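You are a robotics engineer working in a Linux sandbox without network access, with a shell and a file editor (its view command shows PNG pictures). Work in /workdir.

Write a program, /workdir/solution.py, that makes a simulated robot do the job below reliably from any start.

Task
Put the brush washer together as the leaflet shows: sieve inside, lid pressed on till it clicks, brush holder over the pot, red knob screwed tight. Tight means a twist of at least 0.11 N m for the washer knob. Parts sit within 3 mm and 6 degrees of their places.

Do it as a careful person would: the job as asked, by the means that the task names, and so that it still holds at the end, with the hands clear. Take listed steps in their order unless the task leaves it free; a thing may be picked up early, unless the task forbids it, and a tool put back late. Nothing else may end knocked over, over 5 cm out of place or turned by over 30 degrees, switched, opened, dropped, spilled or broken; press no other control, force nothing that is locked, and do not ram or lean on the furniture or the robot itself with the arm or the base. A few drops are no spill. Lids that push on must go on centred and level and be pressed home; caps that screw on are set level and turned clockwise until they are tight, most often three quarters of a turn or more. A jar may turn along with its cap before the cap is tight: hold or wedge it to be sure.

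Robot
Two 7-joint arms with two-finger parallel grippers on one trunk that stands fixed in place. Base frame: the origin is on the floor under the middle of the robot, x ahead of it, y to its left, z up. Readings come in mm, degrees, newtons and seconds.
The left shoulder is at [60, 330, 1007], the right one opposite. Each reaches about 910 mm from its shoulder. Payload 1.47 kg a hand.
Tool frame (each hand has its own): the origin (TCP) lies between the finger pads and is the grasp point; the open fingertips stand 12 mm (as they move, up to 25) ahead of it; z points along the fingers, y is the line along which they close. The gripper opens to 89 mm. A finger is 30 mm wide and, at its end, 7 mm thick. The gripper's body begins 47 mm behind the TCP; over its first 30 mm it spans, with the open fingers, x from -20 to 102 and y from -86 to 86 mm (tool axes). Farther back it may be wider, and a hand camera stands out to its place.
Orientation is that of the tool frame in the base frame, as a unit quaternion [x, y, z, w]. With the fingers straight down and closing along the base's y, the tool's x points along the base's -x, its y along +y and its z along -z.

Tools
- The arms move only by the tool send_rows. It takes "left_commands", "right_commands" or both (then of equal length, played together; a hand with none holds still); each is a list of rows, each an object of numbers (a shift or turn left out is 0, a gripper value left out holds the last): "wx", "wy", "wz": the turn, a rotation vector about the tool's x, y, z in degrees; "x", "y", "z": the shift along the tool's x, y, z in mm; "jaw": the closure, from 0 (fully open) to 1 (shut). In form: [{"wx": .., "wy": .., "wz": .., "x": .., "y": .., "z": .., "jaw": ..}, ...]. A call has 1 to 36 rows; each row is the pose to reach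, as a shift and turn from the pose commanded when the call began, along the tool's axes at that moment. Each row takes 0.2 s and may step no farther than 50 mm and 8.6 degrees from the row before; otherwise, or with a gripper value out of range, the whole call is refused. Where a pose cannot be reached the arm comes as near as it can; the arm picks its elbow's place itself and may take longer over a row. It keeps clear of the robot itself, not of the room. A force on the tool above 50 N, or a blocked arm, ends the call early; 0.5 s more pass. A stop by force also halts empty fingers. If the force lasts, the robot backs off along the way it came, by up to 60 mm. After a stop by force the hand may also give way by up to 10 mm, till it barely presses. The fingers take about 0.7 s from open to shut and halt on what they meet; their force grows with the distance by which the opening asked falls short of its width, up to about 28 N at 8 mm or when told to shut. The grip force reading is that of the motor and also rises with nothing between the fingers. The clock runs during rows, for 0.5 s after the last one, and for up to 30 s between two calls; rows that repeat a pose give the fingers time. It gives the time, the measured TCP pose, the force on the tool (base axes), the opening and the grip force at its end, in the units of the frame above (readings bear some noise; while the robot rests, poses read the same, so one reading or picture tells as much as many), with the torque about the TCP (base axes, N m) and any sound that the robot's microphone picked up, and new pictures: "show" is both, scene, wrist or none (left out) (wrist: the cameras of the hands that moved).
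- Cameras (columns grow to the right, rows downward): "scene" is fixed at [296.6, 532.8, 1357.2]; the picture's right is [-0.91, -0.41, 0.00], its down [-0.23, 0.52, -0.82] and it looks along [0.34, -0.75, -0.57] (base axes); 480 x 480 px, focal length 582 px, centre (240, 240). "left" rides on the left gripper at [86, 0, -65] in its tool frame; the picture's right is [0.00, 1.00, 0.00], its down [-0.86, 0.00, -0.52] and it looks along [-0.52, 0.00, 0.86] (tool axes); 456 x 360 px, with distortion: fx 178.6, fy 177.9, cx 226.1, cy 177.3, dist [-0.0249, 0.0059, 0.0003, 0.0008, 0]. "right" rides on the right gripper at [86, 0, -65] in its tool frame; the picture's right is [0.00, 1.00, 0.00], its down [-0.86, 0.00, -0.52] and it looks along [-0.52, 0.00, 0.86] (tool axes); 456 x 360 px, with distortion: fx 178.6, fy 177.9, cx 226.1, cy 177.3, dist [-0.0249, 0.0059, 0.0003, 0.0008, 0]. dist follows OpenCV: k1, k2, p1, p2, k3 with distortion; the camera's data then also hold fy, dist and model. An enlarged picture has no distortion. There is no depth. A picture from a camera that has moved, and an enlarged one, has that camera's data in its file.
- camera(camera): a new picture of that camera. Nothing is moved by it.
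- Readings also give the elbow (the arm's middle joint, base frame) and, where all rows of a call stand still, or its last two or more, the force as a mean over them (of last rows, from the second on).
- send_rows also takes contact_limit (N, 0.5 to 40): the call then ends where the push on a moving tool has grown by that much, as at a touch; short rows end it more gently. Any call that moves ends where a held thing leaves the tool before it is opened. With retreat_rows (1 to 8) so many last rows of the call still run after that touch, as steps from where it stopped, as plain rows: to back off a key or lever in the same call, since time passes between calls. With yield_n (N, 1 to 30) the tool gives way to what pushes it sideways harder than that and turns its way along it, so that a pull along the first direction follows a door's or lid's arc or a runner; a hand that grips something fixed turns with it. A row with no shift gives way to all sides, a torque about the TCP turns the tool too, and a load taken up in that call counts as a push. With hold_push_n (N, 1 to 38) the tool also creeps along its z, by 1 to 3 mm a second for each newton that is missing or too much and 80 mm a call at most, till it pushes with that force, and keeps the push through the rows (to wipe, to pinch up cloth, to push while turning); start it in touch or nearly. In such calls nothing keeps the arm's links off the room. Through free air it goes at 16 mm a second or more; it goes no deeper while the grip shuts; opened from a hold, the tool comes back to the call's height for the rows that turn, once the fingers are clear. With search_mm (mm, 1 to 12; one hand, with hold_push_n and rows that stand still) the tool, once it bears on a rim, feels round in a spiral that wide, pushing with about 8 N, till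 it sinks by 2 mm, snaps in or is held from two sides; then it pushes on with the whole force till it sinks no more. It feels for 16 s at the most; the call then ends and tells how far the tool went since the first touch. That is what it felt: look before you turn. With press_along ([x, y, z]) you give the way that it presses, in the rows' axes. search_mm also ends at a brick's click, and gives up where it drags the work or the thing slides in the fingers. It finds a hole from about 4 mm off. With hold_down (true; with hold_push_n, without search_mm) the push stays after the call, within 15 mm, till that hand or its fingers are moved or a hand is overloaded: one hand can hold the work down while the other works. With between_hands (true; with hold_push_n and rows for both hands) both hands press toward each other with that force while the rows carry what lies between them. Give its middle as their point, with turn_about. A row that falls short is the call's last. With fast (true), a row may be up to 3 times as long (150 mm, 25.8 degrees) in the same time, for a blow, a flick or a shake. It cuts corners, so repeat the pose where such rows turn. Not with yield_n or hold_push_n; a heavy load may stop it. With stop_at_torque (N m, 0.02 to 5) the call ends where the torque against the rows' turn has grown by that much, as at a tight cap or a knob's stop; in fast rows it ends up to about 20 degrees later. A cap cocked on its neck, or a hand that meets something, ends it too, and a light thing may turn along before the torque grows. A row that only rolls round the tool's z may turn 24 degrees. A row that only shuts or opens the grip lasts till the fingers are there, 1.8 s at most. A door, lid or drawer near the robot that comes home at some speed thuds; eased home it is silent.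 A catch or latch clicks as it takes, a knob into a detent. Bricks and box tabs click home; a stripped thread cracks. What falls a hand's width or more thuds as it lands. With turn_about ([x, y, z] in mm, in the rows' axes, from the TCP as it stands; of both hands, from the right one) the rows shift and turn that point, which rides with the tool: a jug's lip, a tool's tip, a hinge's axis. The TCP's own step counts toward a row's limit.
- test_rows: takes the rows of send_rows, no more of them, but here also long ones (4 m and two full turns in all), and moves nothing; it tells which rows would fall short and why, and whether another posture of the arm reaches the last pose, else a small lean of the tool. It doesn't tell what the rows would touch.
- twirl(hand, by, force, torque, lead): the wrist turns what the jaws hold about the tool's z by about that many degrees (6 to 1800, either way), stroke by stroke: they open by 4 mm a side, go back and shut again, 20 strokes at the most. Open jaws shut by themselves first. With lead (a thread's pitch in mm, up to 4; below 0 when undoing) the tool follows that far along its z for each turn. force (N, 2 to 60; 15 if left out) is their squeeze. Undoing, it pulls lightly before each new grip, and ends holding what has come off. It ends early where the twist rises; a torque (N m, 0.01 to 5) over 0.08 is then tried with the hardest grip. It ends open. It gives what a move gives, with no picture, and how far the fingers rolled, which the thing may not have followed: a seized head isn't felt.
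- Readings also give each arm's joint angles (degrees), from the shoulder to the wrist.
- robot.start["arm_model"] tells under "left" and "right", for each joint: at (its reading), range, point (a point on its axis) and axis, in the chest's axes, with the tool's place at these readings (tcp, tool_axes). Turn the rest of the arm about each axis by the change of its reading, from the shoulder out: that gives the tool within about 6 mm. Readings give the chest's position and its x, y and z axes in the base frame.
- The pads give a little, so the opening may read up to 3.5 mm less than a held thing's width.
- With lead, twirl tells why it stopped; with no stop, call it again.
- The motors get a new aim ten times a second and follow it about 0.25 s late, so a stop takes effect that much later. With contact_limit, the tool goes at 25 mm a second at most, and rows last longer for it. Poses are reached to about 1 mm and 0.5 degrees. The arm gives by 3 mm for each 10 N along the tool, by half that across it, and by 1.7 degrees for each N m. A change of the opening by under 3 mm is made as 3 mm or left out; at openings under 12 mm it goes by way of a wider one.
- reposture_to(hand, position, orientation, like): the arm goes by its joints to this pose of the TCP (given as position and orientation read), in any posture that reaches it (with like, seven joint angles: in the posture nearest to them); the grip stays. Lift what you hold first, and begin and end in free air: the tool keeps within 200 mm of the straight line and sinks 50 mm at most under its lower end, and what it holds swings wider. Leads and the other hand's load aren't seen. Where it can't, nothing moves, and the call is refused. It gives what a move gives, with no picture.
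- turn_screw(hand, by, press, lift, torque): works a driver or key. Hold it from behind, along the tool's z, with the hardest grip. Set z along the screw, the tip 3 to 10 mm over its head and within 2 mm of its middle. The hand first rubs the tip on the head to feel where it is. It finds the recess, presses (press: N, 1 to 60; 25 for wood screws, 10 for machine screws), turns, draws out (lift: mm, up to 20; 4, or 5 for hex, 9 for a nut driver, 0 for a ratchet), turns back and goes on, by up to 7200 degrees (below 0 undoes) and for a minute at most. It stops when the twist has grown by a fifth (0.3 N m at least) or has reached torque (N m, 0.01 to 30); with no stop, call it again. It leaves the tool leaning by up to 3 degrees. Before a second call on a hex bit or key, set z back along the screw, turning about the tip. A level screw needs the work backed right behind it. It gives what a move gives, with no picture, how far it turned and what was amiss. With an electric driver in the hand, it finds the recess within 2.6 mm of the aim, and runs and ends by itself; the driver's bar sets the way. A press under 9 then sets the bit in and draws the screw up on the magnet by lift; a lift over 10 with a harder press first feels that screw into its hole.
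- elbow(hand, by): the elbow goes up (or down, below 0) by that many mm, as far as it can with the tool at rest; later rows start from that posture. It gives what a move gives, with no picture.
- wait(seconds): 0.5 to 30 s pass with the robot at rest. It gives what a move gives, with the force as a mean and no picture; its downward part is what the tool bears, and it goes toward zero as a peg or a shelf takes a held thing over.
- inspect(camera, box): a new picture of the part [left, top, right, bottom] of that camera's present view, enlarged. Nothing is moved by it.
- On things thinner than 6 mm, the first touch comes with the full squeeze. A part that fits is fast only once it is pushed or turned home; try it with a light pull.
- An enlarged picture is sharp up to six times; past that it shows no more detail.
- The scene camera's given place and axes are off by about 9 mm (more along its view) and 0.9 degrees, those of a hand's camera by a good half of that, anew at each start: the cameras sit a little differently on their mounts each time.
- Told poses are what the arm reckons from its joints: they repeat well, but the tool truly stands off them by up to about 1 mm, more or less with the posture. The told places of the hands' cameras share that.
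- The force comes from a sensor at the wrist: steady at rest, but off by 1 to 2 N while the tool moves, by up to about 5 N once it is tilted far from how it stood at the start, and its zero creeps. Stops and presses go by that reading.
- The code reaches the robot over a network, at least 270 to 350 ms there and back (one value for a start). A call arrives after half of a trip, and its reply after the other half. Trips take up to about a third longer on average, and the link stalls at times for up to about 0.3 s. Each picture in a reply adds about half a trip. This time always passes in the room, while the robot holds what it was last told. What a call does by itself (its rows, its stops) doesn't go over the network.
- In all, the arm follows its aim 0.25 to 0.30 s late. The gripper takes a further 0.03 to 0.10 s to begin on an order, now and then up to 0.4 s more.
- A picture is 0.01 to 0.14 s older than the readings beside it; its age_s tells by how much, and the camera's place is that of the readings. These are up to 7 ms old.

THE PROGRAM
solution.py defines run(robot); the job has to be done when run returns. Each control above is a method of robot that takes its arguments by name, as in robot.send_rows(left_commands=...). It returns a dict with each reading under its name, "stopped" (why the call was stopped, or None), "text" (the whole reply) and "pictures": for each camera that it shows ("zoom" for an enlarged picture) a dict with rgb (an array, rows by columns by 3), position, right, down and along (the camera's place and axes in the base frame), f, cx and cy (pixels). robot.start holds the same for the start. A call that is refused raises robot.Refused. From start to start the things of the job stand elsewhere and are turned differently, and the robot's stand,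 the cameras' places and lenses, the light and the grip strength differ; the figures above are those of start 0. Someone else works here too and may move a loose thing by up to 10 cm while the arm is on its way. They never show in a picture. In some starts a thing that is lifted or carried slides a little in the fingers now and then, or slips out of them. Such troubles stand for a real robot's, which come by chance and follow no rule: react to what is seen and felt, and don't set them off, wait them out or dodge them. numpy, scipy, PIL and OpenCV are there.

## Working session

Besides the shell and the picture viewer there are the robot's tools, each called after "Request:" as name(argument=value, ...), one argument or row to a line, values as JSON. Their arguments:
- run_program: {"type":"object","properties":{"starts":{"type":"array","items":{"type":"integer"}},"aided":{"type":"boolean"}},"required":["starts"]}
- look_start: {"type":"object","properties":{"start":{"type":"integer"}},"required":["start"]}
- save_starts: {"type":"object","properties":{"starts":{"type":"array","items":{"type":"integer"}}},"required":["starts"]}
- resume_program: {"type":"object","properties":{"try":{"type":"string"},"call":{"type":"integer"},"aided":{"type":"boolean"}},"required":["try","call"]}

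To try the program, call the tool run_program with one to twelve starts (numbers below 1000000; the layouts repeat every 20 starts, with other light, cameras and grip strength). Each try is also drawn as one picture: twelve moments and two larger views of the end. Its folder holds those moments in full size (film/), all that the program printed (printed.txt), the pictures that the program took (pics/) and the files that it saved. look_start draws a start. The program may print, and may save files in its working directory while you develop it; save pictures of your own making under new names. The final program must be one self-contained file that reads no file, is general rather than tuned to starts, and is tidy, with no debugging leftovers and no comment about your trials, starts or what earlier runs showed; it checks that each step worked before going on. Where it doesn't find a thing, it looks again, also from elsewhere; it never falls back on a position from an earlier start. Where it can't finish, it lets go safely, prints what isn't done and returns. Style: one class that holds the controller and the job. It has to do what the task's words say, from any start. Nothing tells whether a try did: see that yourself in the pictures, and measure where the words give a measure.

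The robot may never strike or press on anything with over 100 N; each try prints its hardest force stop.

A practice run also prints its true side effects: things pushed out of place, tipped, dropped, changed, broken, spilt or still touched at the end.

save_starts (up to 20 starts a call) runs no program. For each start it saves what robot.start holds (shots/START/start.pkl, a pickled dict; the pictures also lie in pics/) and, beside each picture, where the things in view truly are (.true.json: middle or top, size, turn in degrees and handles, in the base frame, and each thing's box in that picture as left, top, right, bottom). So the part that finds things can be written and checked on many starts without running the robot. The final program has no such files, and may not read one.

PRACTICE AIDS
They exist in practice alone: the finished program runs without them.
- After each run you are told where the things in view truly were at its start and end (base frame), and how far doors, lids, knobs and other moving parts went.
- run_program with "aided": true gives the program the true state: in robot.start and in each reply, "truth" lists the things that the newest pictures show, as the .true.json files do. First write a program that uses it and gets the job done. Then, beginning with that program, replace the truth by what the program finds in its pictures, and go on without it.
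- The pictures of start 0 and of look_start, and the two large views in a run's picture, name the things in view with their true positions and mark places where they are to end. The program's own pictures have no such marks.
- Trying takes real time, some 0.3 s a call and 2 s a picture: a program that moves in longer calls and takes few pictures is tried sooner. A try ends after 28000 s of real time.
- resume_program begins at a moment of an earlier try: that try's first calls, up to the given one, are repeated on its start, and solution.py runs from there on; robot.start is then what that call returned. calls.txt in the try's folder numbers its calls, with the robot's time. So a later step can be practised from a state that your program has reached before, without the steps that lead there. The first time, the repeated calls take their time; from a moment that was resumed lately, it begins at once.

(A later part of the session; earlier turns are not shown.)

```bash
cd /workdir && cat src/c3_plan.py src/c4_find.py
```

```text
    # ---- planning ----

    def bodies(self, skip=()):
        return [(THINGS[name].form, pose) for name, pose in self.poses.items() if name not in skip]

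    def load(self, hand):
        return self.held if self.held and self.held.hand == hand else None

    def depth(self):
        """The work space's range of x: from the table's edge to about where the leaflet stands."""
        backs = [self.poses[name][0, 3] + more for name, more in (("board", 135), ("pot", 95))
                 if name in self.poses]
        return (max(backs) - 290, max(backs)) if "board" in self.poses else WORK_AREA[0]

    def lane(self):
        """The x along which loads are carried, well back from the table's edge."""
        return np.mean(self.depth()) + 30

    def room(self, hand, tools, gap, skip=(), load=None):
        """For each tool pose, how far the hand and its load stay from all that is not skipped.

        The leaflet leans back behind the pot, on that side of the board's middle. Only a third of
        the way to it counts, since its place is not measured.
        """
        others = self.bodies(skip)
        if OTHER[hand] not in skip:
            others.append(self.hand_body(OTHER[hand]))
        riders = [(hand_shape(round(gap)), np.eye(4))]
        if load:
            riders.append((THINGS[load.name].form, load.pose))
        back, rooms = self.depth()[1], []
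        board, pot = (self.poses.get(name, np.eye(4))[1, 3] for name in ("board", "pot"))
        side = np.sign(board - pot) if board and pot else 0
        for tool in tools:
            gaps = []
            for form, pose in riders:
                x, y, z = (apply(tool @ pose, form.cloud) - (back, board, TABLE)).T
                gaps += [z.min(), np.max([0.5 * z - x, z - 260, side * y], axis=0).min() / 3]
                gaps += [separation((form, tool @ pose), other) for other in others]
            rooms.append(min(gaps))
        return np.array(rooms)

    def stance(self, hand, grip, places, skip, wind, rise=HOVER, play=FINGER_ROOM):
        """The best of these places for a part so gripped, as to reach, room and sight, or None."""
        places = np.reshape(places, (-1, 4, 4))
        tools = places @ grip.pose
        lowest = (tools[:, 2, :3] @ hand_shape(round(grip.width)).cloud.T).min(1) + tools[:, 2, 3]
        slants = np.degrees(np.arccos(np.clip(-tools[:, 2, 2], -1, 1)))
        keep = (lowest > TABLE) & (slants < STEEPEST)
        if not keep.any():
            return None
        places, tools = places[keep], tools[keep]
        joints, spare = self.postures(hand, [*tools, *(shift(z=rise) @ tools)])
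        spare = spare.reshape(2, -1).min(0)
        costs = (np.maximum(25 - spare, 0) + 0.03 * np.abs(joints[:len(tools), 6] - wind)
                 + (np.maximum(slants[keep] - 30, 0) / 4) ** 2 + 25 * (joints[:len(tools), 5] < 15))
        if len(skip) > 1:
            costs += 5 * (1 - tools[:, :3, 0] @ self.poses["pot"][:3, 0])
        best, skip, wide = Record(cost=np.inf), [*skip, *HANDS], grip.width + play
        for k in sorted(np.flatnonzero(spare > 3), key=costs.__getitem__):
            if costs[k] >= best.cost:
                break
            if any(self.room(hand, [tools[k]], gap, skip)[0] < 0.4 for gap in (grip.width, wide)):
                continue
            room = self.room(hand, [backed(tools[k], by) for by in (8, 28, 48)], wide, skip).min()
            cost = costs[k] + 4 * max(8 - room, 0)
            if room > 2 and cost < best.cost:
                best = Record(cost=cost, place=places[k], tool=tools[k], wind=joints[k, 6],
                              opening=wide)
        return best if best.cost < np.inf else None

    def taking(self, hand, grip, name, source):
        """The stance for taking a part; in a tight spot the fingers open less, or come aslant.

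        They shut square to the holder's sides if they can: rolling it may wedge the board away.
        """
        skip = [name, PARTS[name].base] if self.off_seat(name, source)[0] < 25 else [name]
        level = turns(name, unrolled(name, source))
        options = [(0, level, FINGER_ROOM), (25, level, 10)]
        if name == "holder" and np.linalg.norm(offset(level[0], source)[3:]) > 4:
            options = [(0, [source], FINGER_ROOM), (5, [source], 10), (80, level, 10)]
        if name == "post" and lean(source) > 45:
            aslant = [place @ turn(z=roll) for place in level for roll in (18, -18)]
            options.append((60, aslant, 10))
        for cost, places, play in options:
            found = self.stance(hand, grip, places, skip, self.wind(hand), play=play)
            if found:
                return changed(found, cost=found.cost + cost)
        return None

    def free_spots(self, name, rest):
        """Poses on the board in which the part, turned as in rest, lies well clear of all else."""
        form, board = THINGS[name].form, self.poses["board"]
        if name == "post" and lean(rest) < 1:
            return [board @ BLOCK]
        others = [*self.bodies([name, "board"]), (shape(square(32, (0, 25))), board @ BLOCK)]
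        spots = []
        for x, y in product(range(-120, 121, 20), range(-60, 61, 20)):
            spot = shift(*apply(board, (x, y, 6))) @ lying(form, rest)
            if np.all(np.abs(apply(inv(board) @ spot, form.cloud)[:, :2]) < (138, 88)):
                room = min(separation((form, spot), other, 80) for other in others)
                if room > 12:
                    spots.append((np.hypot(x - 50, 2 * y) - 2 * room, spot))
        return [spot for _, spot in sorted(spots, key=lambda pair: pair[0])[:4]]

    def lay_bys(self, name, source):
        """Lists of places on the board where the part may be put down, the more upright first."""
        now = nearest_hold(name, source)[0]
        others = [each.rest for each in PARTS[name].holds[1:] if self.held and each is not now]
        for rest in [np.eye(4), *now.halfway, now.rest, *others]:
            drop = shift(z=7 if lean(rest) > 1 or lean(source) > 45 else 0)
            if name != "holder" and lean(rest) < 1:
                groups = [[0]]
            elif name in ("holder", "lid"):
                groups = [range(0, 360, 30)]
            else:
                groups = [(0, 30, -30), (60, -60, 90, -90)]
            for yaws in groups:
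                yield [place for yaw in yaws for spot in self.free_spots(name, turn(z=yaw) @ rest)
                       for place in turns(name, drop @ spot)]

    def plan(self, name, to_seat=True, favoured=None):
        """How to move the part next: to its seat, or else to where it will be easier to take."""
        if self.held:
            source, hands = self.load_pose(), [self.held.hand]
            grips = [Record(pose=inv(self.held.pose), width=self.held.width, cost=0)]
            takes = {(0, hands[0]): Record(cost=0, wind=self.wind(hands[0]))}
        elif name in self.poses:
            source, hands = self.poses[name], HANDS
            grips, takes = nearest_hold(name, source)[0].grips, {}
        else:
            raise Setback(f"the {name} is not to be seen")
        seats = [turns(name, self.seat(name))] if to_seat else []
        for stage, places in enumerate(chain(seats, self.lay_bys(name, source))):
            seated, best = stage < len(seats), Record(cost=np.inf)
            skip, rise = ([name, PARTS[name].base], PARTS[name].entry) if seated else ([name], 0)
            for (number, grip), hand in product(enumerate(grips), hands):
                if grip.cost >= best.cost:
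                    break
                if all(lean(place @ grip.pose) < 180 - STEEPEST for place in places):
                    continue
                if (number, hand) not in takes:
                    takes[number, hand] = self.taking(hand, grip, name, source)
                take = takes[number, hand]
                put = take and self.stance(hand, grip, places, skip, take.wind, rise + 30)
                if not put:
                    continue
                cost = grip.cost + take.cost + put.cost + (25 if favoured == OTHER[hand] else 0)
                if cost < best.cost:
                    best = Record(cost=cost, hand=hand, width=grip.width, take=take, put=put,
                                  seated=seated)
            if best.cost < np.inf:
                return best
        raise Setback(f"no way to move the {name}")

    def low_road(self, hand, goal, margin):
        """A path that keeps the load away from the table's edges and just over what is there."""
        load, start = self.held, self.tool(hand)
        vias = np.array([start, start, *self.path(hand, start, goal, self.wind(hand)), goal])
        for via in vias[1:-1]:
            x, _, z = apply(via @ load.pose, THINGS[load.name].form.cloud).T
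            inland = min(np.linalg.norm((via - end)[:2, 3]) for end in (start, goal))
            via[0, 3] += np.clip(self.lane() - x.mean(), -inland, inland)
            via[2, 3] += TABLE + 20 - z.min()
            while (via[2, 3] < goal[2, 3] + 120
                   and self.room(hand, [via], load.gap, load=load)[0] < margin + 2):
                via[2, 3] += 8
        vias[1:-1, 2, 3] += SAG
        vias[1:-1, 2, 3] = maximum_filter1d(vias[:, 2, 3], 3)[1:-1]
        return [pose for leg in zip(vias, vias[1:]) for pose in self.path(hand, *leg)]

    def detours(self, hand, goal, margin):
        """Paths by which the hand may go to the goal, the lowest first."""
        start, wind = self.tool(hand), self.wind(hand)
        if self.load(hand) and np.linalg.norm((goal - start)[:2, 3]) > 120:
            yield self.low_road(hand, goal, margin)
        yield self.path(hand, start, goal, wind)
        shoulder = apply(self.chest, self.start["arm_model"][hand]["point"][0])
        for rise, back in sorted(product(range(0, 200, 25), (0, 60, 130)), key=sum):
            level = max(start[2, 3], goal[2, 3]) + rise
            up, over = (shift(*back * unit(shoulder[:2] - end[:2, 3]), level - end[2, 3]) @ end
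                        for end in (start, goal))
            yield (self.path(hand, start, up) + self.path(hand, up, over, wind)
                   + self.path(hand, over, goal))

    def way(self, hand, goal, gap):
        """The lowest path to the goal that keeps clear of things, or else the nearest to that."""
        load, best = self.load(hand), Record(fault=np.inf)
        margin = min(12, self.room(hand, [self.tool(hand), goal], gap, load=load).min() - 1)
        for poses in self.detours(hand, goal, margin):
            fault = max(margin - self.room(hand, poses, gap, load=load).min(), 0)
            if fault < best.fault:
                fault += 5 * np.mean(self.postures(hand, poses)[1] < 0)
            if fault < best.fault:
                best = Record(poses=poses, fault=fault)
            if not fault:
                break
        return best

    def swing_to(self, hand, goal):
        """Goes by the joints to a pose, elbow up, if the swing is clear; tells whether it went."""
        wanted, spare = self.postures(hand, goal)
        places, axes, _ = self.forward(hand, np.linspace(self.joints(hand), wanted[0], 15))
        swept = np.tile(np.eye(4), (len(places), 1, 1))
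        swept[:, :3, :3], swept[:, :3, 3] = axes, places + self.tool(hand)[:3, 3] - places[0]
        room = self.room(hand, swept, self.gap(hand), load=self.load(hand))
        if spare[0] > 0 and room.min() > min(room[0], 25) - 4:
            with suppress(Setback):
                self.call("reposture_to", hand=hand, position=goal[:3, 3].tolist(),
                          orientation=Rotation.from_matrix(goal[:3, :3]).as_quat().tolist(),
                          like=wanted[0].tolist())
                return True
        return False

    def straighten(self, hand, goal):
        """Does what rows won't do: bends the wrist the other way, or untwists the arm."""
        tool, joints = self.tool(hand), self.joints(hand)
        if joints[5] * self.postures(hand, goal)[0][0, 5] < 0:
            for height in TABLE + np.array([110, 200, 300, 400]):
                self.check_move(hand, self.move(hand, raised(self.tool(hand), height)))
                if self.swing_to(hand, raised(goal, height)):
                    return
        elif abs(joints[2]) > MOST_TWIST:
            for rise in range(0, 240, 40):
                if self.swing_to(hand, shift(z=rise) @ tool):
                    return

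    def near(self, hand, goal, mm):
        miss = offset(self.tool(hand), goal)
        return np.linalg.norm(miss[:3]) < mm and np.linalg.norm(miss[3:]) < 3

    def check_grip(self, hand):
        load = self.load(hand)
        if load and self.gap(hand) < load.gap - 2:
            raise Setback(f"the {load.name} has slipped")

    def check_move(self, hand, reply):
        """Makes sure that a move through free air ran to its end, with the load still gripped."""
        self.check_grip(hand)
        if reply["stopped"]:
            raise Setback(f"the {hand} arm was stopped")

    def travel(self, hand, goal, gap=None):
        """Takes the hand to the goal round the known things."""
        for _ in range(2):
            self.straighten(hand, goal)
            way = self.way(hand, goal, max(self.gap(hand), gap or 0))
            self.check_move(hand, self.follow(hand, way.poses, gap))
            if self.near(hand, goal, 12):
                return
        raise Setback(f"the {hand} arm fell short")

    def park(self, hand):
        """Takes the hand out of the other one's way."""
        goal = shift(350, HANDS[hand] * 470, 1060) @ turn(z=HANDS[hand] * 60) @ DOWN
        if not self.near(hand, goal, 20):
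            self.travel(hand, goal)

    # ---- finding things ----

    def measure(self, name, views, guesses, slack, blurs, pivot=(0, 0, 0)):
        """The thing fitted to the views from the best of these guesses."""
        others, trials = self.bodies([name]), []
        for guess in guesses:
            trial = fit(views, form_of(name, guess), guess, slack, blurs, others, pivot)
            trial.rank = trial.score * trial.seen / (trial.seen + 10)
            if len(guesses) > 1 or name in self.astray:
                trial.rank *= marked(name, trial, others)
            if name in self.astray and name not in self.fitted:
                trial.rank *= 1 - min(self.misfit(name, trial.pose) / 40, 0.4)
                trial.rank *= min(tint(trial.views, name, trial.pose, others) / 0.6, 1)
                trial.rank *= min(trial.seen / 80, 1)
            trials.append(trial)
        return max(trials, key=lambda trial: trial.rank)

    def misfit(self, name, pose):
        """By how much a part would hang in the air on one side, or stick in other things."""
        points = apply(pose, THINGS[name].form.cloud)
        gaps = np.min([points[:, 2] - TABLE, *(distance(form, apply(inv(place), points))
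                                               for form, place in self.bodies([name]))], axis=0)
        sides = (points - middle(name, pose)) @ ring(1, 0).T > -2
< truncated lines 283-285 >
...ot=(0, 0, 0)):
        """A fine fit, begun again round the first guess if it leaves many edges unexplained."""
        trials = [self.measure(name, views, guesses, slack, blurs, pivot)
                  for blurs in (BLURS, BLURS[3:])]
        if max(trial.score for trial in trials) < 0.72:
            steps = [(3.5 * x, 3.5 * y, 0, 0, 0, 0) for x, y, _ in ring(1, 0, 6)]
            steps += [(0, 0, 0, 0, 0, yaw) for yaw in (-4, 4) if name in ("pot", "holder")]
            starts = [nudged(guesses[0], np.array(step)) for step in steps]
            trials.append(self.measure(name, views, starts, slack, BLURS[2:], pivot))
        return max(trials, key=lambda trial: trial.score)

    def lay_flat(self, name, pose):
        return settled(name, pose, self.floor(middle(name, pose)))

    def sightings(self, name, views, area):
        """Poses that the views hint at, best first; a stray part may be tipped, or on the pot."""
        rests, floor = [np.eye(4)], TABLE
        if name in PARTS:
            area, floor = (np.clip(area[0], *self.depth()), area[1]), TABLE + 5
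        if name in self.astray:
            rests = THINGS[name].falls if name == "post" else rests + THINGS[name].falls
        found = candidates(views, name, rests, area, floor)
        if name in self.astray:
            pot = self.poses["pot"][:2, 3]
            if all(low - 100 < at < high + 100 for at, (low, high) in zip(pot, area)):
                for height in ON_THE_POT:
                    found += candidates(views, name, rests, around(pot, 110), TABLE + height)
        return sorted(found, key=lambda each: -each[0])

    def recognise(self, name, views, area=WORK_AREA, least=0.27):
        """The best fit of a thing in an area, or None if it ranks under least."""
        if not views:
            return None
        slack, pivot, count = [5, 5, 0.6, 0.1, 0.1, 4], (0, 0, 0), 3
        if name in self.astray:
            slack, pivot, count = [5, 5, 4, 6, 6, 8], THINGS[name].middle, 20
        elif name in PARTS:
            slack = [5, 5, 4, 3, 3, 4]
        trials, found, blurs = [], self.sightings(name, views, area), (4, 3, 2, 1.5, 1)
        for likeness, pose in found[:count]:
            guesses = [pose, pose @ turn(z=180)] if name in ("board", "holder") else [pose]
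            trials.append(self.measure(name, views, guesses, slack, blurs, pivot))
            trials[-1].rank *= likeness ** 0.5
        best = max(trials, key=lambda trial: trial.rank)
        if name in self.astray:
            guesses = look_alikes(name, best.pose)
            flats = guesses + [pose for _, pose in found[:5]]
            flats = [self.lay_flat(name, pose) for pose in flats]
            best = max(self.measure(name, views, guesses, slack, blurs[1:], pivot),
                       self.measure(name, views, flats, [5, 5, 0.6, 0.5, 0.5, 4], blurs),
                       key=lambda trial: trial.rank)
        return best if best.rank > least else None

    def overview(self, count):
        """Views of the table from both hands; if they are empty, from other places each time."""
        x, y = [(450, 200), (400, 260), (500, 150)][count % 3]
        if not self.held:
            for hand in sorted(HANDS, key=lambda hand: HANDS[hand] * self.tool(hand)[1, 3]):
                side = HANDS[hand]
                self.travel(hand, shift(x, side * y - 20, 1080) @ turn(z=side * 5) @ DOWN, 89)
                if self.mount[hand] is CAMERA:
                    self.calibrate(hand)
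        spans = [(-440, -130), (-180, 130), (80, 400)] if self.poses else [(-430, 20), (-60, 390)]
        views = [self.look(hand, list(product(self.depth(), span, [TABLE])), 0)
                 for hand in HANDS for span in spans]
        return [changed(view, slack=(0.7, 0.25)) for view in views if view]

    def survey(self, count):
        """Notes where the board, the pot and the loose parts are; with a load, only the pot."""
        views = self.overview(count)
        names = ["pot"] if self.held else ["board", "pot", "post", "sieve", "lid", "holder", "knob"]
        for name in names:
            if name in self.fitted:
                continue
            found = self.find_in_place(name, views) or self.recognise(name, views)
            if found:
                self.note(name, found.pose)
            elif name in PARTS:
                self.poses.pop(name, None)
            elif name not in self.poses:
                raise Setback(f"the {name} is not to be seen")

    def find_in_place(self, name, views):
        """Looks for the post in its block, and for a part that has gone astray in its seat."""
        guesses, astray = [], name in self.astray
        if name == "post":
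            guesses += leanings(self.poses["board"] @ BLOCK, 4.5, 8 if astray else 0)
        if astray:
            guesses.append(self.seat(name) @ PARTS[name].resting)
        if not guesses:
            return None
        found = self.measure(name, views, guesses, [3, 3, 1, 1, 1, 3], (3, 2, 1.5, 1))
        others = self.bodies([name])
        if astray and (found.seen < 60 or tint(found.views, name, found.pose, others) < 0.3):
            return None
        return found if found.score > (0.62 if astray else 0.45) else None

    def note(self, name, pose):
        """Notes a thing's pose: nothing sinks into the table, and fitted parts go with the pot."""
        if name in PARTS:
            points = apply(pose, THINGS[name].form.cloud)
            pose = shift(z=max(0, np.max(self.floor(points, margin=5) - points[:, 2]))) @ pose
        else:
            pose = shift(*pose[:2, 3], TABLE) @ turn(z=heading(pose))
        if name == "pot":
            for part in self.fitted:
                self.poses[part] = pose @ inv(self.poses["pot"]) @ self.poses[part]
        self.poses[name] = pose

    def floor(self, points, margin=0):
        """The height of the board or the table under points."""
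        local = apply(inv(self.poses.get("board", shift(z=TABLE))), points)
        return TABLE + 6 * np.all(np.abs(local[..., :2]) < (145 - margin, 100 - margin), axis=-1)

    def in_sight(self, hand, tool, points, gap):
        """The share of the points that the hand's camera would see from this tool pose."""
        camera, load = tool @ self.mount[hand], self.load(hand)
        bodies = [(hand_shape(round(gap)), tool), *self.bodies()]
        if load:
            bodies.append((THINGS[load.name].form, tool @ load.pose))
        local = apply(inv(camera), points)
        inside = np.all(np.abs(local[:, :2]) < local[:, 2:] * (1.1, 0.9), axis=1)
        return np.mean(inside & unhidden(points, camera[:3, 3], bodies))

    def viewpoints(self, hand, station, points, gap):
        """Two tool poses well apart from which the points show; the second is near the station."""
        ahead = turn(z=heading(station @ turn(z=90)) - 90)[:3, :2]
        poses = np.array([shift(z=rise) @ shift(*ahead @ step) @ station
                          for rise in (0, 40) for step in SIDESTEPS])
        sights = np.array([self.in_sight(hand, pose, points, gap) for pose in poses])
        sagged = shift(z=-SAG) @ poses if self.held else poses
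        merits = (np.minimum(self.postures(hand, poses)[1], 4) + 20 * sights / (sights.max() + 0.01)
                  + 3 * np.minimum(self.room(hand, sagged, gap, load=self.load(hand)), 10))
        if self.held:
            outward = np.abs((poses @ self.held.pose)[:, 0, 3] - self.lane())
            merits -= 0.15 * np.maximum(outward - 40, 0)
        places = poses[:, :3, 3]
        last = np.argmax(merits - 0.1 * np.linalg.norm(places - places[0], axis=1))
        apart = np.linalg.norm((places - places[last])[:, :2], axis=1)
        first = np.argmax(merits + 0.3 * np.minimum(apart, 60) - 0.02 * places[:, 2])
        return poses[[first, last]]

    def two_views(self, hand, station, points, margin, gap=None):
        """Views of the points, and of the load's foot, from two places."""
        views = []
        for pose in self.viewpoints(hand, station, points, gap or self.gap(hand)):
            self.travel(hand, pose, gap)
            foot = apply(self.load_pose(), PARTS[self.held.name].foot) if self.held else points
            views.append(self.look(hand, np.vstack([points, foot]), margin))
        return [view for view in views if view]

    def look_over(self, name, spot):
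        """Looks from above for a part round a spot and notes its pose; tells if it is there."""
        front, back = self.depth()
        spot = np.r_[np.clip(spot[0], front + 40, back - 40), spot[1], TABLE + 10]
        places = [shift(*spot) @ turn(z=yaw) for yaw in range(0, 360, 30)]
        for height in range(210 if name == "post" else 110, 270, 50):
            over = Record(pose=shift(35, 0, height) @ DOWN, width=65)
            if any(self.stance(hand, over, places, [], self.wind(hand), 0) for hand in HANDS):
                break
        else:
            return False
        hand, tool = self.choose_stance(over, places, [], 0)
        views = self.two_views(hand, tool, spot + ring(90, 0, 16), 30, 89)
        found = (self.find_in_place(name, views)
                 or self.recognise(name, views, around(spot, 150), 0.44))
        if found:
            self.note(name, found.pose)
        return bool(found)

    def find_again(self, name):
        """Searches for a stray part: where it seems to be, then round where it was last."""
        spots = [middle(name, self.poses[name])] if name in self.poses else []
        if name in self.last_place:
            spots += list(self.last_place[name] + [(30, 0, 0), (0, 130, 0), (0, -130, 0)])
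        if not any(self.look_over(name, spot) for spot in spots):
            raise Setback(f"the {name} is not to be found")

    def choose_stance(self, grip, places, skip, rise=HOVER):
        """The hand with the easier stance and shorter way, and its tool pose; parks the other."""
        options = []
        for hand in HANDS:
            stance = self.stance(hand, grip, places, skip, self.wind(hand), rise)
            if stance:
                way = np.linalg.norm(offset(self.tool(hand), stance.tool)[:3])
                options.append((stance.cost + 0.05 * way, hand, stance.tool))
        if not options:
            raise Setback("neither hand reaches the place")
        _, hand, tool = min(options)
        self.park(OTHER[hand])
        return hand, tool

    def examine(self, name, route):
        """Looks closely at a loose part from where it will be taken, and notes its pose."""
        pose, centre = self.poses[name], THINGS[name].middle
        views = self.two_views(route.hand, backed(route.take.tool, HOVER),
                               apply(pose, THINGS[name].form.cloud), 12, route.take.opening)
        guesses = look_alikes(name, pose) if name == "knob" or name in self.astray else [pose]
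        if name in LEANS:
            guesses += leanings(settled(name, pose, TABLE + 5), *LEANS[name])
        found = self.measure(name, views, guesses, [8, 8, 5, 8, 8, 6], BLURS, centre)
        give = 0.7 if name == "post" else 0.15
        guesses = look_alikes(name, found.pose) if name in self.astray else [found.pose]
        flat = self.pinpoint(name, views, [self.lay_flat(name, each) for each in guesses],
                             [3, 3, 0.3, give, give, 3])
        if flat.score > found.score - 0.05:
            found = flat
        if found.score < 0.5:
            raise Setback(f"the {name} is not where it was")
        self.note(name, found.pose)
        self.last_place[name] = middle(name, found.pose)

    def locate_pot(self, views):
        found = self.pinpoint("pot", views, [self.poses["pot"]], [5, 5, 0.3, 0.1, 0.1, 3])
        if found.score < 0.55:
            raise Setback("the pot is not where it was")
        self.note("pot", found.pose)
        return found.pose

    def locate_post(self, views):
        """Measures the post's top; the post stands loosely in its socket."""
        found = self.pinpoint("post", views, [self.poses["post"]], [2, 2, 0.3, 0.7, 0.7, 1.5])
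        if found.score < 0.45:
            raise Setback("the post is not where it was")
        self.note("post", found.pose)
        return found.pose

    def check_load(self, views=()):
        """Measures how the part lies in the fingers now, also in earlier views of this hand.

        A single view is trusted less, as its background may mislead.
        """
        load, hand = self.held, self.held.hand
        form, handicap = form_of(load.name, self.load_pose()), 0.04 if views else 0.12
        if load.name == "knob":
            form = THINGS["knob"].tipped
        views = [self.look(hand, apply(self.load_pose(), form.cloud), 14), *views]
        if load.name == "post" and load.name in self.astray:
            views.append(self.look(hand, apply(self.load_pose(), POST_TOP)))
        hand_form, tool = self.hand_body(hand)
        level = turn(y=-np.degrees(np.arctan2(-tool[2, 0], -tool[2, 2])))
        riding = [changed(view, pose=level @ self.mount[hand], hands=[(hand_form, level)],
                          slack=(0.01, 0.01)) for view in views if view]
        pads = Record(pose=level @ shift(z=fingertip(load.gap) - 8),
                      reach=apply(level, hand_form.cloud)[:, 2].max(),
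                      spare=self.gap(hand) - load.width)
        found = track(load.name, form, riding, level @ load.pose, pads, handicap)
        if found.score < 0.35:
            raise Setback(f"the {load.name} is not to be seen in the fingers")
        load.pose, load.gap = inv(level) @ found.pose, self.gap(hand)

    def off_seat(self, name, pose):
        """How far the part's foot is beside its seat, how far over it, and how much it leans."""
        foot = PARTS[name].foot.mean(0)
        miss = apply(pose, foot) - apply(self.seat(name), foot)
        return np.linalg.norm(miss[:2]), miss[2], lean(pose)

    def sits_right(self, name):
        aside, over, tilt = self.off_seat(name, self.poses[name])
        return (aside < 6 and abs(over) < PARTS[name].home + 2 and tilt < 13
                and (name != "holder" or abs(self.holder_yaw()) < 18))

    def check_assembly(self, hand, name):
        """Looks at the pot and a part on it; tells whether the part sits in its place."""
        clouds = [apply(self.poses[each], THINGS[each].form.cloud) for each in ("pot", name)]
        views = self.two_views(hand, self.tool(hand), np.vstack(clouds), 8)
        self.locate_pot(views)
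        pivot = PARTS[name].foot.mean(0)
        guesses = [self.poses[name] @ shift(*pivot) @ turn(z=yaw) @ shift(*-pivot)
                   for yaw in ((0, -5, 5, -10, 10) if name == "holder" else [0])]
        give = 0.5 if name == "holder" and "knob" in self.fitted else 3
        found = self.pinpoint(name, views, guesses, [2, 2, give, give, give, 3], pivot)
        self.poses[name] = found.pose
        return found.score > 0.4 and self.sits_right(name)
```

```bash
cd /workdir && cat src/c5_job.py; cat devh.py; cat e5.py
```

```text
    # ---- handling ----

    def load_pose(self):
        return self.tool(self.held.hand) @ self.held.pose

    def tool_for(self, place, rise=0.0):
        """The tool pose that holds the load so far over this place."""
        return shift(z=rise) @ place @ inv(self.held.pose)

    def reach_round(self, hand, tool, opening):
        """Brings the open fingers down round a part."""
        self.travel(hand, backed(tool, HOVER - 5), opening)
        for by in 12, 0:
            if self.creep(hand, backed(tool, by), 4, contact_limit=6)["stopped"]:
                raise Setback("something is in the way of the fingers")
        if not self.near(hand, tool, 3):
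            raise Setback(f"the {hand} arm fell short")

    def pick_up(self, name, route):
        """Grips the part and lifts it clear."""
        hand, tool = route.hand, route.take.tool
        self.reach_round(hand, tool, route.take.opening)
        stopped = self.open_to(hand, 0)["stopped"]
        if stopped or not max(route.width - 4.5, 1) < self.gap(hand) < route.width + 2:
            self.open_to(hand, route.take.opening)
            raise Setback(f"the fingers missed the {name}")
        centring = shift(y=-(inv(self.tool(hand)) @ tool)[1, 3])
        self.held = Record(name=name, hand=hand, width=route.width, gap=self.gap(hand), setbacks=0,
                           pose=centring @ inv(self.tool(hand)) @ route.take.place)
        del self.poses[name]
        try:
            self.lift_clear()
        except Setback:
            self.put_down_here()
            raise

    def lift_clear(self):
        """Lifts the load until it is seen to hang clear of all that it stood on or in."""
        hand, form = self.held.hand, THINGS[self.held.name].form
        for count in range(4):
            for rise in range(0, 120, 5):
                pose = shift(z=rise) @ self.load_pose()
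                gaps = [separation((form, pose), other) for other in self.bodies()]
                if min(*gaps, apply(pose, form.cloud)[:, 2].min() - TABLE) > (12 if count else 18):
                    break
            if count and not rise:
                return
            self.check_move(hand, self.move(hand, shift(z=rise) @ self.tool(hand)))
            self.check_load()
        raise Setback(f"the {self.held.name} does not come free")

    def release(self):
        load = self.held
        self.poses[load.name], self.held = self.load_pose(), None
        self.last_place[load.name] = middle(load.name, self.poses[load.name])
        self.open_to(load.hand, load.width + FINGER_ROOM)
        self.draw_back(load.hand)

    def draw_back(self, hand):
        goal = backed(self.tool(hand), HOVER)
        if self.move(hand, goal)["stopped"]:
            self.move(hand, goal)

    def still_held(self):
        """Shuts the fingers again; tells whether the load is between them."""
        self.open_to(self.held.hand, 0)
        self.held.gap = self.gap(self.held.hand)
        return self.held.gap > 1

    def put_down_here(self):
        """Lowers what is in the fingers till it or they bear on something, and lets go."""
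        hand, tool = self.held.hand, self.tool(self.held.hand)
        if self.still_held():
            self.creep(hand, shift(z=TABLE - tool[2, 3]) @ tool, 1.5, contact_limit=4)
        self.astray.add(self.held.name)
        self.release()

    def set_down(self, place):
        """Puts the load down on the board, or the post back into its block."""
        hand, in_block = self.held.hand, self.held.name == "post" and lean(place) < 1
        self.travel(hand, self.tool_for(place, 50 if in_block else 25))
        self.check_load()
        self.creep(hand, self.tool_for(place, 32 if in_block else 5), 3, contact_limit=6)
        touched = self.creep(hand, self.tool_for(place, -14), 0.8, contact_limit=4)["stopped"]
        if in_block and not (touched and self.slide_home(place, 25)):
            raise Setback("the post won't go back into its block")
        if not in_block:
            self.astray.add(self.held.name)
        self.release()

    # ---- the job ----

    def seat(self, name):
        return self.poses["pot"] @ PARTS[name].seat

    def line_up(self, spin):
        """Holds the load over its base and looks at both.

        Gives its place, turned by spin, or None if it has moved much in the fingers.
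        """
        name, hand, known = self.held.name, self.held.hand, self.held.pose
        part, on_pot = PARTS[name], PARTS[name].base == "pot"
        mouth = apply(self.poses["pot"] if on_pot else self.seat("post"), part.mouth)
        station = self.tool_for(self.seat(name) @ spin, part.entry + 25)
        views = self.two_views(hand, station, mouth, 14)
        self.check_load(views)
        slid = np.linalg.norm(apply(self.held.pose - known, part.foot.mean(0)))
        if slid > 12 or np.linalg.norm(offset(known, self.held.pose)[3:]) > 15:
            return None
        if on_pot:
            return self.locate_pot(views) @ part.seat @ spin
        top = apply(self.locate_post(views), (0, 0, 160)) - apply(self.seat("post"), (0, 0, 160))
        return shift(*top) @ self.seat(name) @ spin

    def height_over(self, place):
        foot = PARTS[self.held.name].foot.mean(0)
        return apply(self.load_pose(), foot)[2] - apply(place, foot)[2]

    def touch_down(self, place):
        """Lowers the load toward its place until it bears on something."""
        hand, part = self.held.hand, PARTS[self.held.name]
        self.travel(hand, self.tool_for(place, part.entry + 22))
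        for height, step in (part.entry + 12, 10), (part.entry + 6, 3):
            reply = self.creep(hand, self.tool_for(place, height), step, contact_limit=6)
            self.check_move(hand, reply)
        if not self.creep(hand, self.tool_for(place, -8), 1.2, contact_limit=4)["stopped"]:
            raise Setback(f"nothing takes the {self.held.name}")
        self.check_grip(hand)

    def slide_home(self, place, entry):
        """Feels round where the load has caught, entry over its place; tells whether it is home.

        It is first tried step by step along the line of sight, in which the camera tells places
        least well. That spares it the rubbing, which may swing it in the fingers or drag the post.
        The knob sinks so little that a look has to tell whether it only slid up in the fingers.
        """
        name, hand, home = self.held.name, self.held.hand, PARTS[self.held.name].home
        ahead = unit(np.cross(UP, self.tool(hand)[:3, 1]))
        for step in () if name == "lid" else (1.7, -1.7, 3.4, -3.4, 5.1, -5.1, 0):
            if self.height_over(place) > (home if name == "knob" else entry - 3):
                aim = shift(*step * ahead) @ place
                self.follow(hand, [shift(z=5) @ self.tool(hand), self.tool_for(aim, entry + 6)])
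                self.creep(hand, self.tool_for(aim, -8), 1.2, contact_limit=4)
        if self.height_over(place) > max(entry - 6, home):
            self.press(hand, 8, 0.4, search_mm=3.5)
        if home < self.height_over(place) < entry - 5:
            self.press(hand, 10, 4, yield_n=2)
        if name == "knob":
            self.check_load()
        return self.height_over(place) <= home and lean(self.load_pose()) < 10

    def snap_home(self, place):
        """Presses the lid, harder once it is over the rim; tells whether it clicked."""
        hand = self.held.hand
        self.slide_home(place, PARTS["lid"].entry)
        for force in 12, 24, 38:
            if not self.clicked and (force < 30 or self.height_over(place) <= PARTS["lid"].home):
                self.press(hand, force, 3)
        self.press(hand, 1, 2)
        if self.clicked:
            self.note("pot", shift(*(self.load_pose() - place)[:2, 3]) @ self.poses["pot"])
        return self.clicked

    def fit_load(self, spin):
        """Puts the load into its seat and lets go; gives up at once if the grip has changed."""
        name, hand, part = self.held.name, self.held.hand, PARTS[self.held.name]
        for _ in range(3):
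            place = self.line_up(spin)
            if place is None:
                return
            self.touch_down(place)
            if self.snap_home(place) if name == "lid" else self.slide_home(place, part.entry):
                break
            rise = max(part.entry + 15 - self.height_over(place), 5)
            self.check_move(hand, self.move(hand, shift(z=rise) @ self.tool(hand)))
        else:
            raise Setback(f"the {name} won't go in")
        self.release()
        self.poses[name] = self.seat(name) @ spin @ part.resting
        self.fitted.append(name)
        if not self.check_assembly(hand, name):
            self.fitted.remove(name)
            raise Setback(f"the {name} does not sit right")

    def fetch(self, name):
        """Finds out just how the part lies and picks it up; gives the route that it is to go."""
        route = self.plan(name)
        for _ in range(3):
            hand = route.hand
            self.park(OTHER[hand])
            self.examine(name, route)
            route = self.plan(name, favoured=hand)
            if route.hand == hand:
                self.pick_up(name, route)
                return route
        raise Setback(f"neither hand is right for the {name}")

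    def install(self, name):
        """Takes a part to its seat however it lies, putting it down on the way if need be."""
        for _ in range(8):
            if not self.held and name in self.astray:
                self.find_again(name)
                if self.sits_right(name) and (name != "lid" or self.clicked):
                    self.fitted.append(name)
                    return
            route = self.plan(name, self.held.setbacks < 2) if self.held else self.fetch(name)
            if route.seated:
                self.fit_load(inv(self.seat(name)) @ route.put.place)
            else:
                self.set_down(route.put.place)
            if name in self.fitted:
                return
        raise Setback(f"the {name} can't be brought to the pot")

    def twirl(self, hand, tool, by, torque):
        """Turns the knob and brings the hand back to its axis; tells whether the twist rose."""
        reply = self.call("twirl", hand=hand, by=by, force=20, torque=torque, lead=1.0)
        self.move(hand, shift(*tool[:3, 3]) @ turn(z=heading(self.tool(hand)) + 180) @ DOWN)
        return "twist" in (reply["stopped"] or "")

    def screw_down(self, tight):
        """Runs the knob down its thread, and then either tightens it or eases it off a little."""
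        grip = PARTS["knob"].holds[0].grips[0]
        opening = grip.width + FINGER_ROOM
        place = shift(*apply(self.poses["post"], (0, 0, 160))[:2], self.seat("knob")[2, 3])
        hand, tool = self.choose_stance(grip, turns("knob", shift(z=3) @ place), ["knob", "post"])
        top = apply(self.seat("post"), POST_TOP)
        views = self.two_views(hand, backed(tool, HOVER - 20), top, 16, opening)
        found = self.pinpoint("knob", views, [self.poses["knob"]], [3, 3, 2, 1, 1, 1])
        if found.score < 0.4:
            self.fitted.remove("knob")
            raise Setback("the knob is not where it was")
        tool[:2, 3] = apply(found.pose, (0, 0, 7))[:2]
        self.reach_round(hand, tool, opening)
        bites = any(self.twirl(hand, tool, 720, SNUG) for _ in range(5))
        if bites and tight:
            bites = any(self.twirl(hand, tool, 60, TIGHT) for _ in range(6))
        elif bites:
            self.open_to(hand, grip.width - 5)
            self.move(hand, self.tool(hand) @ turn(z=-60))
        self.open_to(hand, opening)
        self.draw_back(hand)
        self.poses.update(knob=place, holder=self.seat("holder"))
        if not self.check_assembly(hand, "knob") or not bites:
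            self.fitted.remove("knob")
            raise Setback("the knob did not come tight")
        if self.off_seat("knob", self.poses["knob"])[1] > 3.5:
            raise Setback("the knob is not down")

    def holder_yaw(self):
        return wrap(heading(self.poses["holder"]) - heading(self.poses["pot"]))

    def swing_holder(self, yaws):
        """Takes the holder's free end loosely between the fingers and swings it to these yaws."""
        grip = Record(pose=shift(z=fingertip(30) - 3) @ DOWN, width=30)
        places = [self.seat("holder") @ shift(-35, -6.1) @ turn(z=flip) @ turn(y=tilt)
                  for flip in (0, 180) for tilt in (0, 15, -15)]
        hand, tool = self.choose_stance(grip, places, ["holder"])
        arm = inv(self.seat("post")) @ tool
        self.travel(hand, backed(tool, HOVER - 20), 60)
        if not self.check_assembly(hand, "holder"):
            raise Setback("the holder is not where it was")
        self.reach_round(hand, self.seat("post") @ turn(z=self.holder_yaw()) @ arm, 60)
        self.open_to(hand, grip.width + 0.5)
        for yaw in yaws:
            self.creep(hand, self.seat("post") @ turn(z=yaw) @ arm, 1.5, contact_limit=6)
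        self.open_to(hand, 60)
        self.draw_back(hand)
        self.poses["holder"] = self.seat("holder")
        if not self.check_assembly(hand, "holder") or abs(self.holder_yaw()) > STRAIGHT:
            raise Setback("the holder does not point over the pot")

    def tighten(self):
        """Tightens the knob with the holder straight, or at last as the holder lies.

        On its way down the knob drags the holder round. So it is eased off once, and the holder is
        swung to both ends of the post's play in its socket, which squares it to the post.
        """
        self.tight, self.tightenings = False, self.tightenings + 1
        if self.tightenings <= 3:
            self.screw_down(tight=False)
            self.swing_holder([-POST_PLAY, POST_PLAY + 0.5, 0])
        self.screw_down(tight=True)
        self.tight = True
        if self.tightenings <= 4:
            self.swing_holder([0])

    def withdraw(self):
        """After a setback: finds out whether the load is still there, and raises the hands."""
        if self.held:
            self.held.setbacks += 1
            if self.held.setbacks > 3 or not self.still_held():
                self.put_down_here()
        for hand in HANDS:
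            if self.tool(hand)[2, 3] < 960:
                self.draw_back(hand)

    def finish(self):
        """Puts down what is still held, takes the hands away and tells what is not done."""
        with suppress(Setback):
            if self.held:
                self.set_down(self.plan(self.held.name, to_seat=False).put.place)
        with suppress(Setback):
            if self.held:
                self.put_down_here()
            for hand in HANDS:
                self.park(hand)
        undone = [f"the {name} is not fitted" for name in PARTS if name not in self.fitted]
        if "holder" in self.fitted and abs(self.holder_yaw()) > STRAIGHT:
            undone.append("the holder is not straight")
        if not self.tight:
            undone.append("the knob is not tight")
        print(f"Not done: {', '.join(undone)}." if undone else "Done: the washer is put together.")

    def do_job(self):
        """Fits the parts in order and tightens the knob; after a setback it looks round anew."""
        for count in range(ROUNDS):
            name = None
            try:
                self.survey(count)
                for name in PARTS:
                    if name not in self.fitted:
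                        self.install(name)
                self.tighten()
                break
            except Setback as setback:
                print(f"Looking again: {setback}.")
                if name:
                    self.astray.add(name)
                with suppress(Setback):
                    self.withdraw()
        self.finish()


import pickle,time,traceback,os
np.set_printoptions(precision=2,suppress=True,linewidth=200)
DUMP=True
NAMES={'brush washer pot':'pot','washer sieve':'sieve','washer post':'post','brush holder':'holder','splash lid':'lid','washer knob':'knob','washer parts board':'board'}
def draw(view,bodies,others=()):
    im=np.clip(view.rgb,0,255).astype(np.uint8).copy()
    for b in bodies:
        p,w=visible_edges(view,b.form,b.pose,list(others))
        for u in project(view,apply(b.pose,p))[0]: cv2.circle(im,tuple(np.round(u*8).astype(int)),6,(0,255,0),-1,cv2.LINE_AA,3)
    return im[::-1,::-1]
def pstr(P): return f"{P[0,3]:.1f},{P[1,3]:.1f},{P[2,3]:.1f} y{heading(P):.1f} l{lean(P):.1f}"
LAST=[]
_track=track
def track(name,form,views,*a):
    b=_track(name,form,views,*a); LAST[:]=views,b; return b
class Dev(Washer):
    def __init__(self,robot):
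        self.logf=open('log.txt','w'); self.ncall=0; self.nim=0; self.surveying=False
        if 'arm_model' in robot.start and not RESUME: super().__init__(robot)
        else:
            st=pickle.load(open(RESUME,'rb')); self.__dict__.update(st); self.robot=robot; self.readings.update(robot.start)
            for h in HANDS:
                if np.allclose(self.mount[h],CAMERA): self.mount[h]=CAMERA
        me=self; self.seen_truth=[]; self.all_truth={}
        class Count:
            Refused=robot.Refused
            def __getattr__(s,n):
                def f(**k):
                    me.ncall+=1; r=getattr(robot,n)(**k)
                    if r.get('truth'): me.seen_truth=r['truth']; me.all_truth.update({t['name']:t for t in r['truth']})
                    return r
                return f
        self.robot=Count()
    def true(self,name,pose):
        for t in self.all_truth.values():
            if NAMES.get(t['name'])==name:
                c={'pot':(0,0,39),'sieve':(0,0,44),'lid':(0,0,14.5),'post':(0,0,83),'holder':(0,-6,6),'knob':(0,0,7),'board':(0,0,15.5)}[name]
                return f"ERR {apply(pose,c)-t['centre']} yaw {wrap(heading(pose)-t['yaw'],THINGS[name].period or 1e-3):.1f} tilt {t.get('tilt')}"
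        return ''
    def tell(self,*names):
        self.look(self.held.hand if self.held else 'right',apply(self.poses['pot'],ring(70,100)),20)
        self.log('TRUTH',[(NAMES[t['name']],t['centre'],t['yaw'],t['tilt']) for t in self.seen_truth if NAMES.get(t['name']) in names])
    def log(self,*a): print(f"[{self.ncall} t{self.readings['time']:.0f}]",*a,file=self.logf,flush=True)
    def save(self,tag):
        st={k:v for k,v in self.__dict__.items() if k not in('robot','logf','rng')}
        st['readings']={k:v for k,v in st['readings'].items() if k!='pictures'}
        pickle.dump(st,open(f'state_{tag}.pkl','wb')); self.log('SAVED',tag)
    def dump(self,kind,name,views,body,guess,others=()):
        if not DUMP: return
        vs=[Record(**{**{k:x for k,x in vars(v).items() if k not in('colours','open')},'rgb':v.rgb.astype(np.float16),'slopes':None}) for v in views]
        T=[t for t in self.seen_truth if NAMES.get(t['name'])==name]
        pickle.dump(dict(kind=kind,name=name,views=vs,pose=body.pose,guess=guess,others=others,truth=T,tools={h:self.tool(h) for h in HANDS},hand=self.held and self.held.hand),open(f'd{self.nim:03d}_{kind}_{name}.pkl','wb'))
    def pic(self,tag,views,body,others=()):
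        self.nim+=1
        if views: cv2.imwrite(f'f{self.nim:03d}_{tag}.jpg',np.hstack([draw(v,[body],others) for v in views])[...,::-1])
    def call(self,control,**a):
        r=super().call(control,**a)
        snd={k:v for k,v in r.items() if 'sound' in k or 'heard' in k}
        extra=[l[:150] for l in r['text'].split('\n') if not l.startswith(('left','right','time','chest','stopped in','stops so','heard'))]
        if control=='elbow': extra.append(f"by {a['by']:.0f} -> {r[a['hand']+'_elbow']} {r[a['hand']+'_joint angles']}")
        if 'hold_push_n' in a: extra.append(f"push {a['hold_push_n']}")
        extra=[l.replace('tool went since the first touch','went') for l in extra if not l.startswith('stopped')]
        if control!='inspect' and (r.get('stopped') or snd or extra or control!='send_rows'):
            h=a.get('hand') or ('left' if 'left_commands' in a else 'right')
            self.log('  call',control,h,(r.get('stopped') or '').split('): ')[-1][:44],snd or '',extra or '','F',r.get(h+'_force'),'at',pstr(self.tool(h)),'gap',self.gap(h),*(['h %.1f'%(apply(self.load_pose(),PARTS[self.held.name].foot.mean(0))-apply(self.seat(self.held.name),PARTS[self.held.name].foot.mean(0)))[2]] if self.held else []))
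        return r
    def survey(self,*a):
        self.surveying=True
        try: super().survey(*a)
        finally: self.surveying=False
        self.log('survey',' | '.join(n+' '+pstr(p) for n,p in self.poses.items()))
    def measure(self,*a):
        b=super().measure(*a)
        if not self.surveying and not getattr(self,'pinning',0): self.report('measure',a[0],a[1],a[2],b)
        return b
    def pinpoint(self,*a):
        self.pinning=1
        try: b=super().pinpoint(*a)
        finally: self.pinning=0
        self.report('pin',a[0],a[1],a[2],b); return b
    def recognise(self,name,views,*a):
        self.pinning=1; t=time.time()
        try: b=super().recognise(name,views,*a)
        finally: self.pinning=0
        if name in self.astray or not b:
            if b: self.pic('rec_'+name,views,b,self.bodies([name]))
            self.dumpv('rec',name,views)
            self.log('recognise',name,*([f'f{self.nim} score {b.score:.2f} rank {b.rank:.2f}',pstr(b.pose),self.true(name,b.pose)] if b else ['NONE']),f'{time.time()-t:.0f}s')
        return b
    def dumpv(self,kind,name,views):
        vs=[Record(**{**{k:x for k,x in vars(v).items() if k not in('colours','open')},'rgb':v.rgb.astype(np.float16),'slopes':None}) for v in views]
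        pickle.dump(dict(name=name,views=vs,poses=self.poses,fitted=self.fitted,truth=list(self.all_truth.values())),open(f'{kind}{self.ncall:03d}_{name}.pkl','wb'))
    def report(self,kind,name,views,guesses,b):
        self.pic(name,views,b,self.bodies([name]))
        if name in self.astray: self.dump('fit',name,views,b,guesses[0],self.bodies([name]))
        self.log(kind,name,f'f{self.nim} score {b.score:.2f} n{b.seen}',pstr(b.pose),'moved',offset(guesses[0],b.pose).round(1),self.true(name,b.pose))
    def check_load(self,*a):
        before=self.held.pose
        try: super().check_load(*a)
        except Setback: self.pic('heldfail',*LAST); raise
        riding,b=LAST
        self.pic('held',riding,b)
        if self.held.name in self.astray or b.score<.7: self.dump('held',self.held.name,riding,b,before)
        self.log('held',f'f{self.nim} score {b.score:.2f} n{b.seen} moved',offset(before,self.held.pose).round(1),self.true(self.held.name,self.load_pose()))
    def plan(self,name,*a,**k):
        t=time.time(); r=super().plan(name,*a,**k)
        self.log('plan',name,r.hand,f'cost {r.cost:.0f} take',pstr(r.take.tool) if hasattr(r.take,'tool') else 'held','put',pstr(r.put.tool),'' if r.seated else 'RELAY '+pstr(r.put.place),f'{time.time()-t:.1f}s'); return r
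    def slide_home(self,place,*a):
        ok=super().slide_home(place,*a); e=offset(place,self.load_pose()); self.log('INSERT',self.held.name,ok,f'h {self.height_over(place):.1f}',e); return ok
    def snap_home(self,place,*a):
        ok=super().snap_home(place,*a); e=offset(place,self.load_pose()); self.log('SNAP',self.held.name,ok,f'h {self.height_over(place):.1f}',e); return ok
    def check_assembly(self,hand,name):
        r=super().check_assembly(hand,name); self.log('ASSEMBLY',name,r,np.array(self.off_seat(name,self.poses[name])))
        T={NAMES.get(t['name']):t for t in self.all_truth.values()}
        if 'knob' in self.fitted and all(k in T for k in('pot','post','holder','knob')):
            p=T['pot']; P=shift(*p['centre'][:2],750)@turn(z=p['yaw'])
            self.log('YAWS',name,'post %.0f holder %.0f knob %.0f'%(wrap(T['post']['yaw']-p['yaw'],90),wrap(T['holder']['yaw']-p['yaw']),wrap(T['knob']['yaw']-T['post']['yaw'])),'off',(apply(inv(P),T['holder']['centre'])-(3.55,-6,154)).round(1),'seen %.1f'%self.holder_yaw())
        return r
    def install(self,name):
        self.save('before_'+name); super().install(name)
    def tighten(self):
        self.save('before_tighten'); super().tighten()
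    def withdraw(self):
        import sys
        self.log('SETBACK',sys.exc_info()[1],'joints',self.readings['right_joint angles'],self.readings['left_joint angles']); super().withdraw()
    def way(self,hand,goal,gap):
        w=super().way(hand,goal,gap)
        if w.fault>5.5: self.log('way fault',hand,f'{w.fault:.1f}',pstr(goal))
        return w
def still(w,h,n,**k):
    r=w.call('send_rows',**{h+'_commands':[{'z':0.0}]*n},**k)
    w.log('still',k,pstr(w.tool(h)),r[h+'_force'],r[h+'_moment'],'gap',w.gap(h),r['stopped'],[l for l in r['text'].split('\n') if not l.startswith(('left','right','time','chest'))],[k for k in r if not k.startswith(('left','right','time','chest'))]); return r
import builtins
def print(*a,**k):
    if 'file' in k or not str(a[0]).startswith(('Looking',)): builtins.print(*a,**k)
class Short(Dev):
    def withdraw(self):
        super().withdraw(); self.nset=getattr(self,'nset',0)+1
        if self.nset>=8: raise KeyboardInterrupt
    def swing_to(self,hand,goal):
        j=self.joints(hand)[5]; r=super().swing_to(hand,goal)
        if j*self.postures(hand,goal)[0][0,5]<0 or j<0: self.log('SWING',hand,r,pstr(goal),self.joints(hand))
        return r
RESUME=None
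def run(robot):
    w=Short(robot)
    try: w.do_job()
    except KeyboardInterrupt: w.log('GAVE UP')
    except Exception: traceback.print_exc(); w.log('CRASH',traceback.format_exc())
    w.log('END',w.fitted,w.tight)
```

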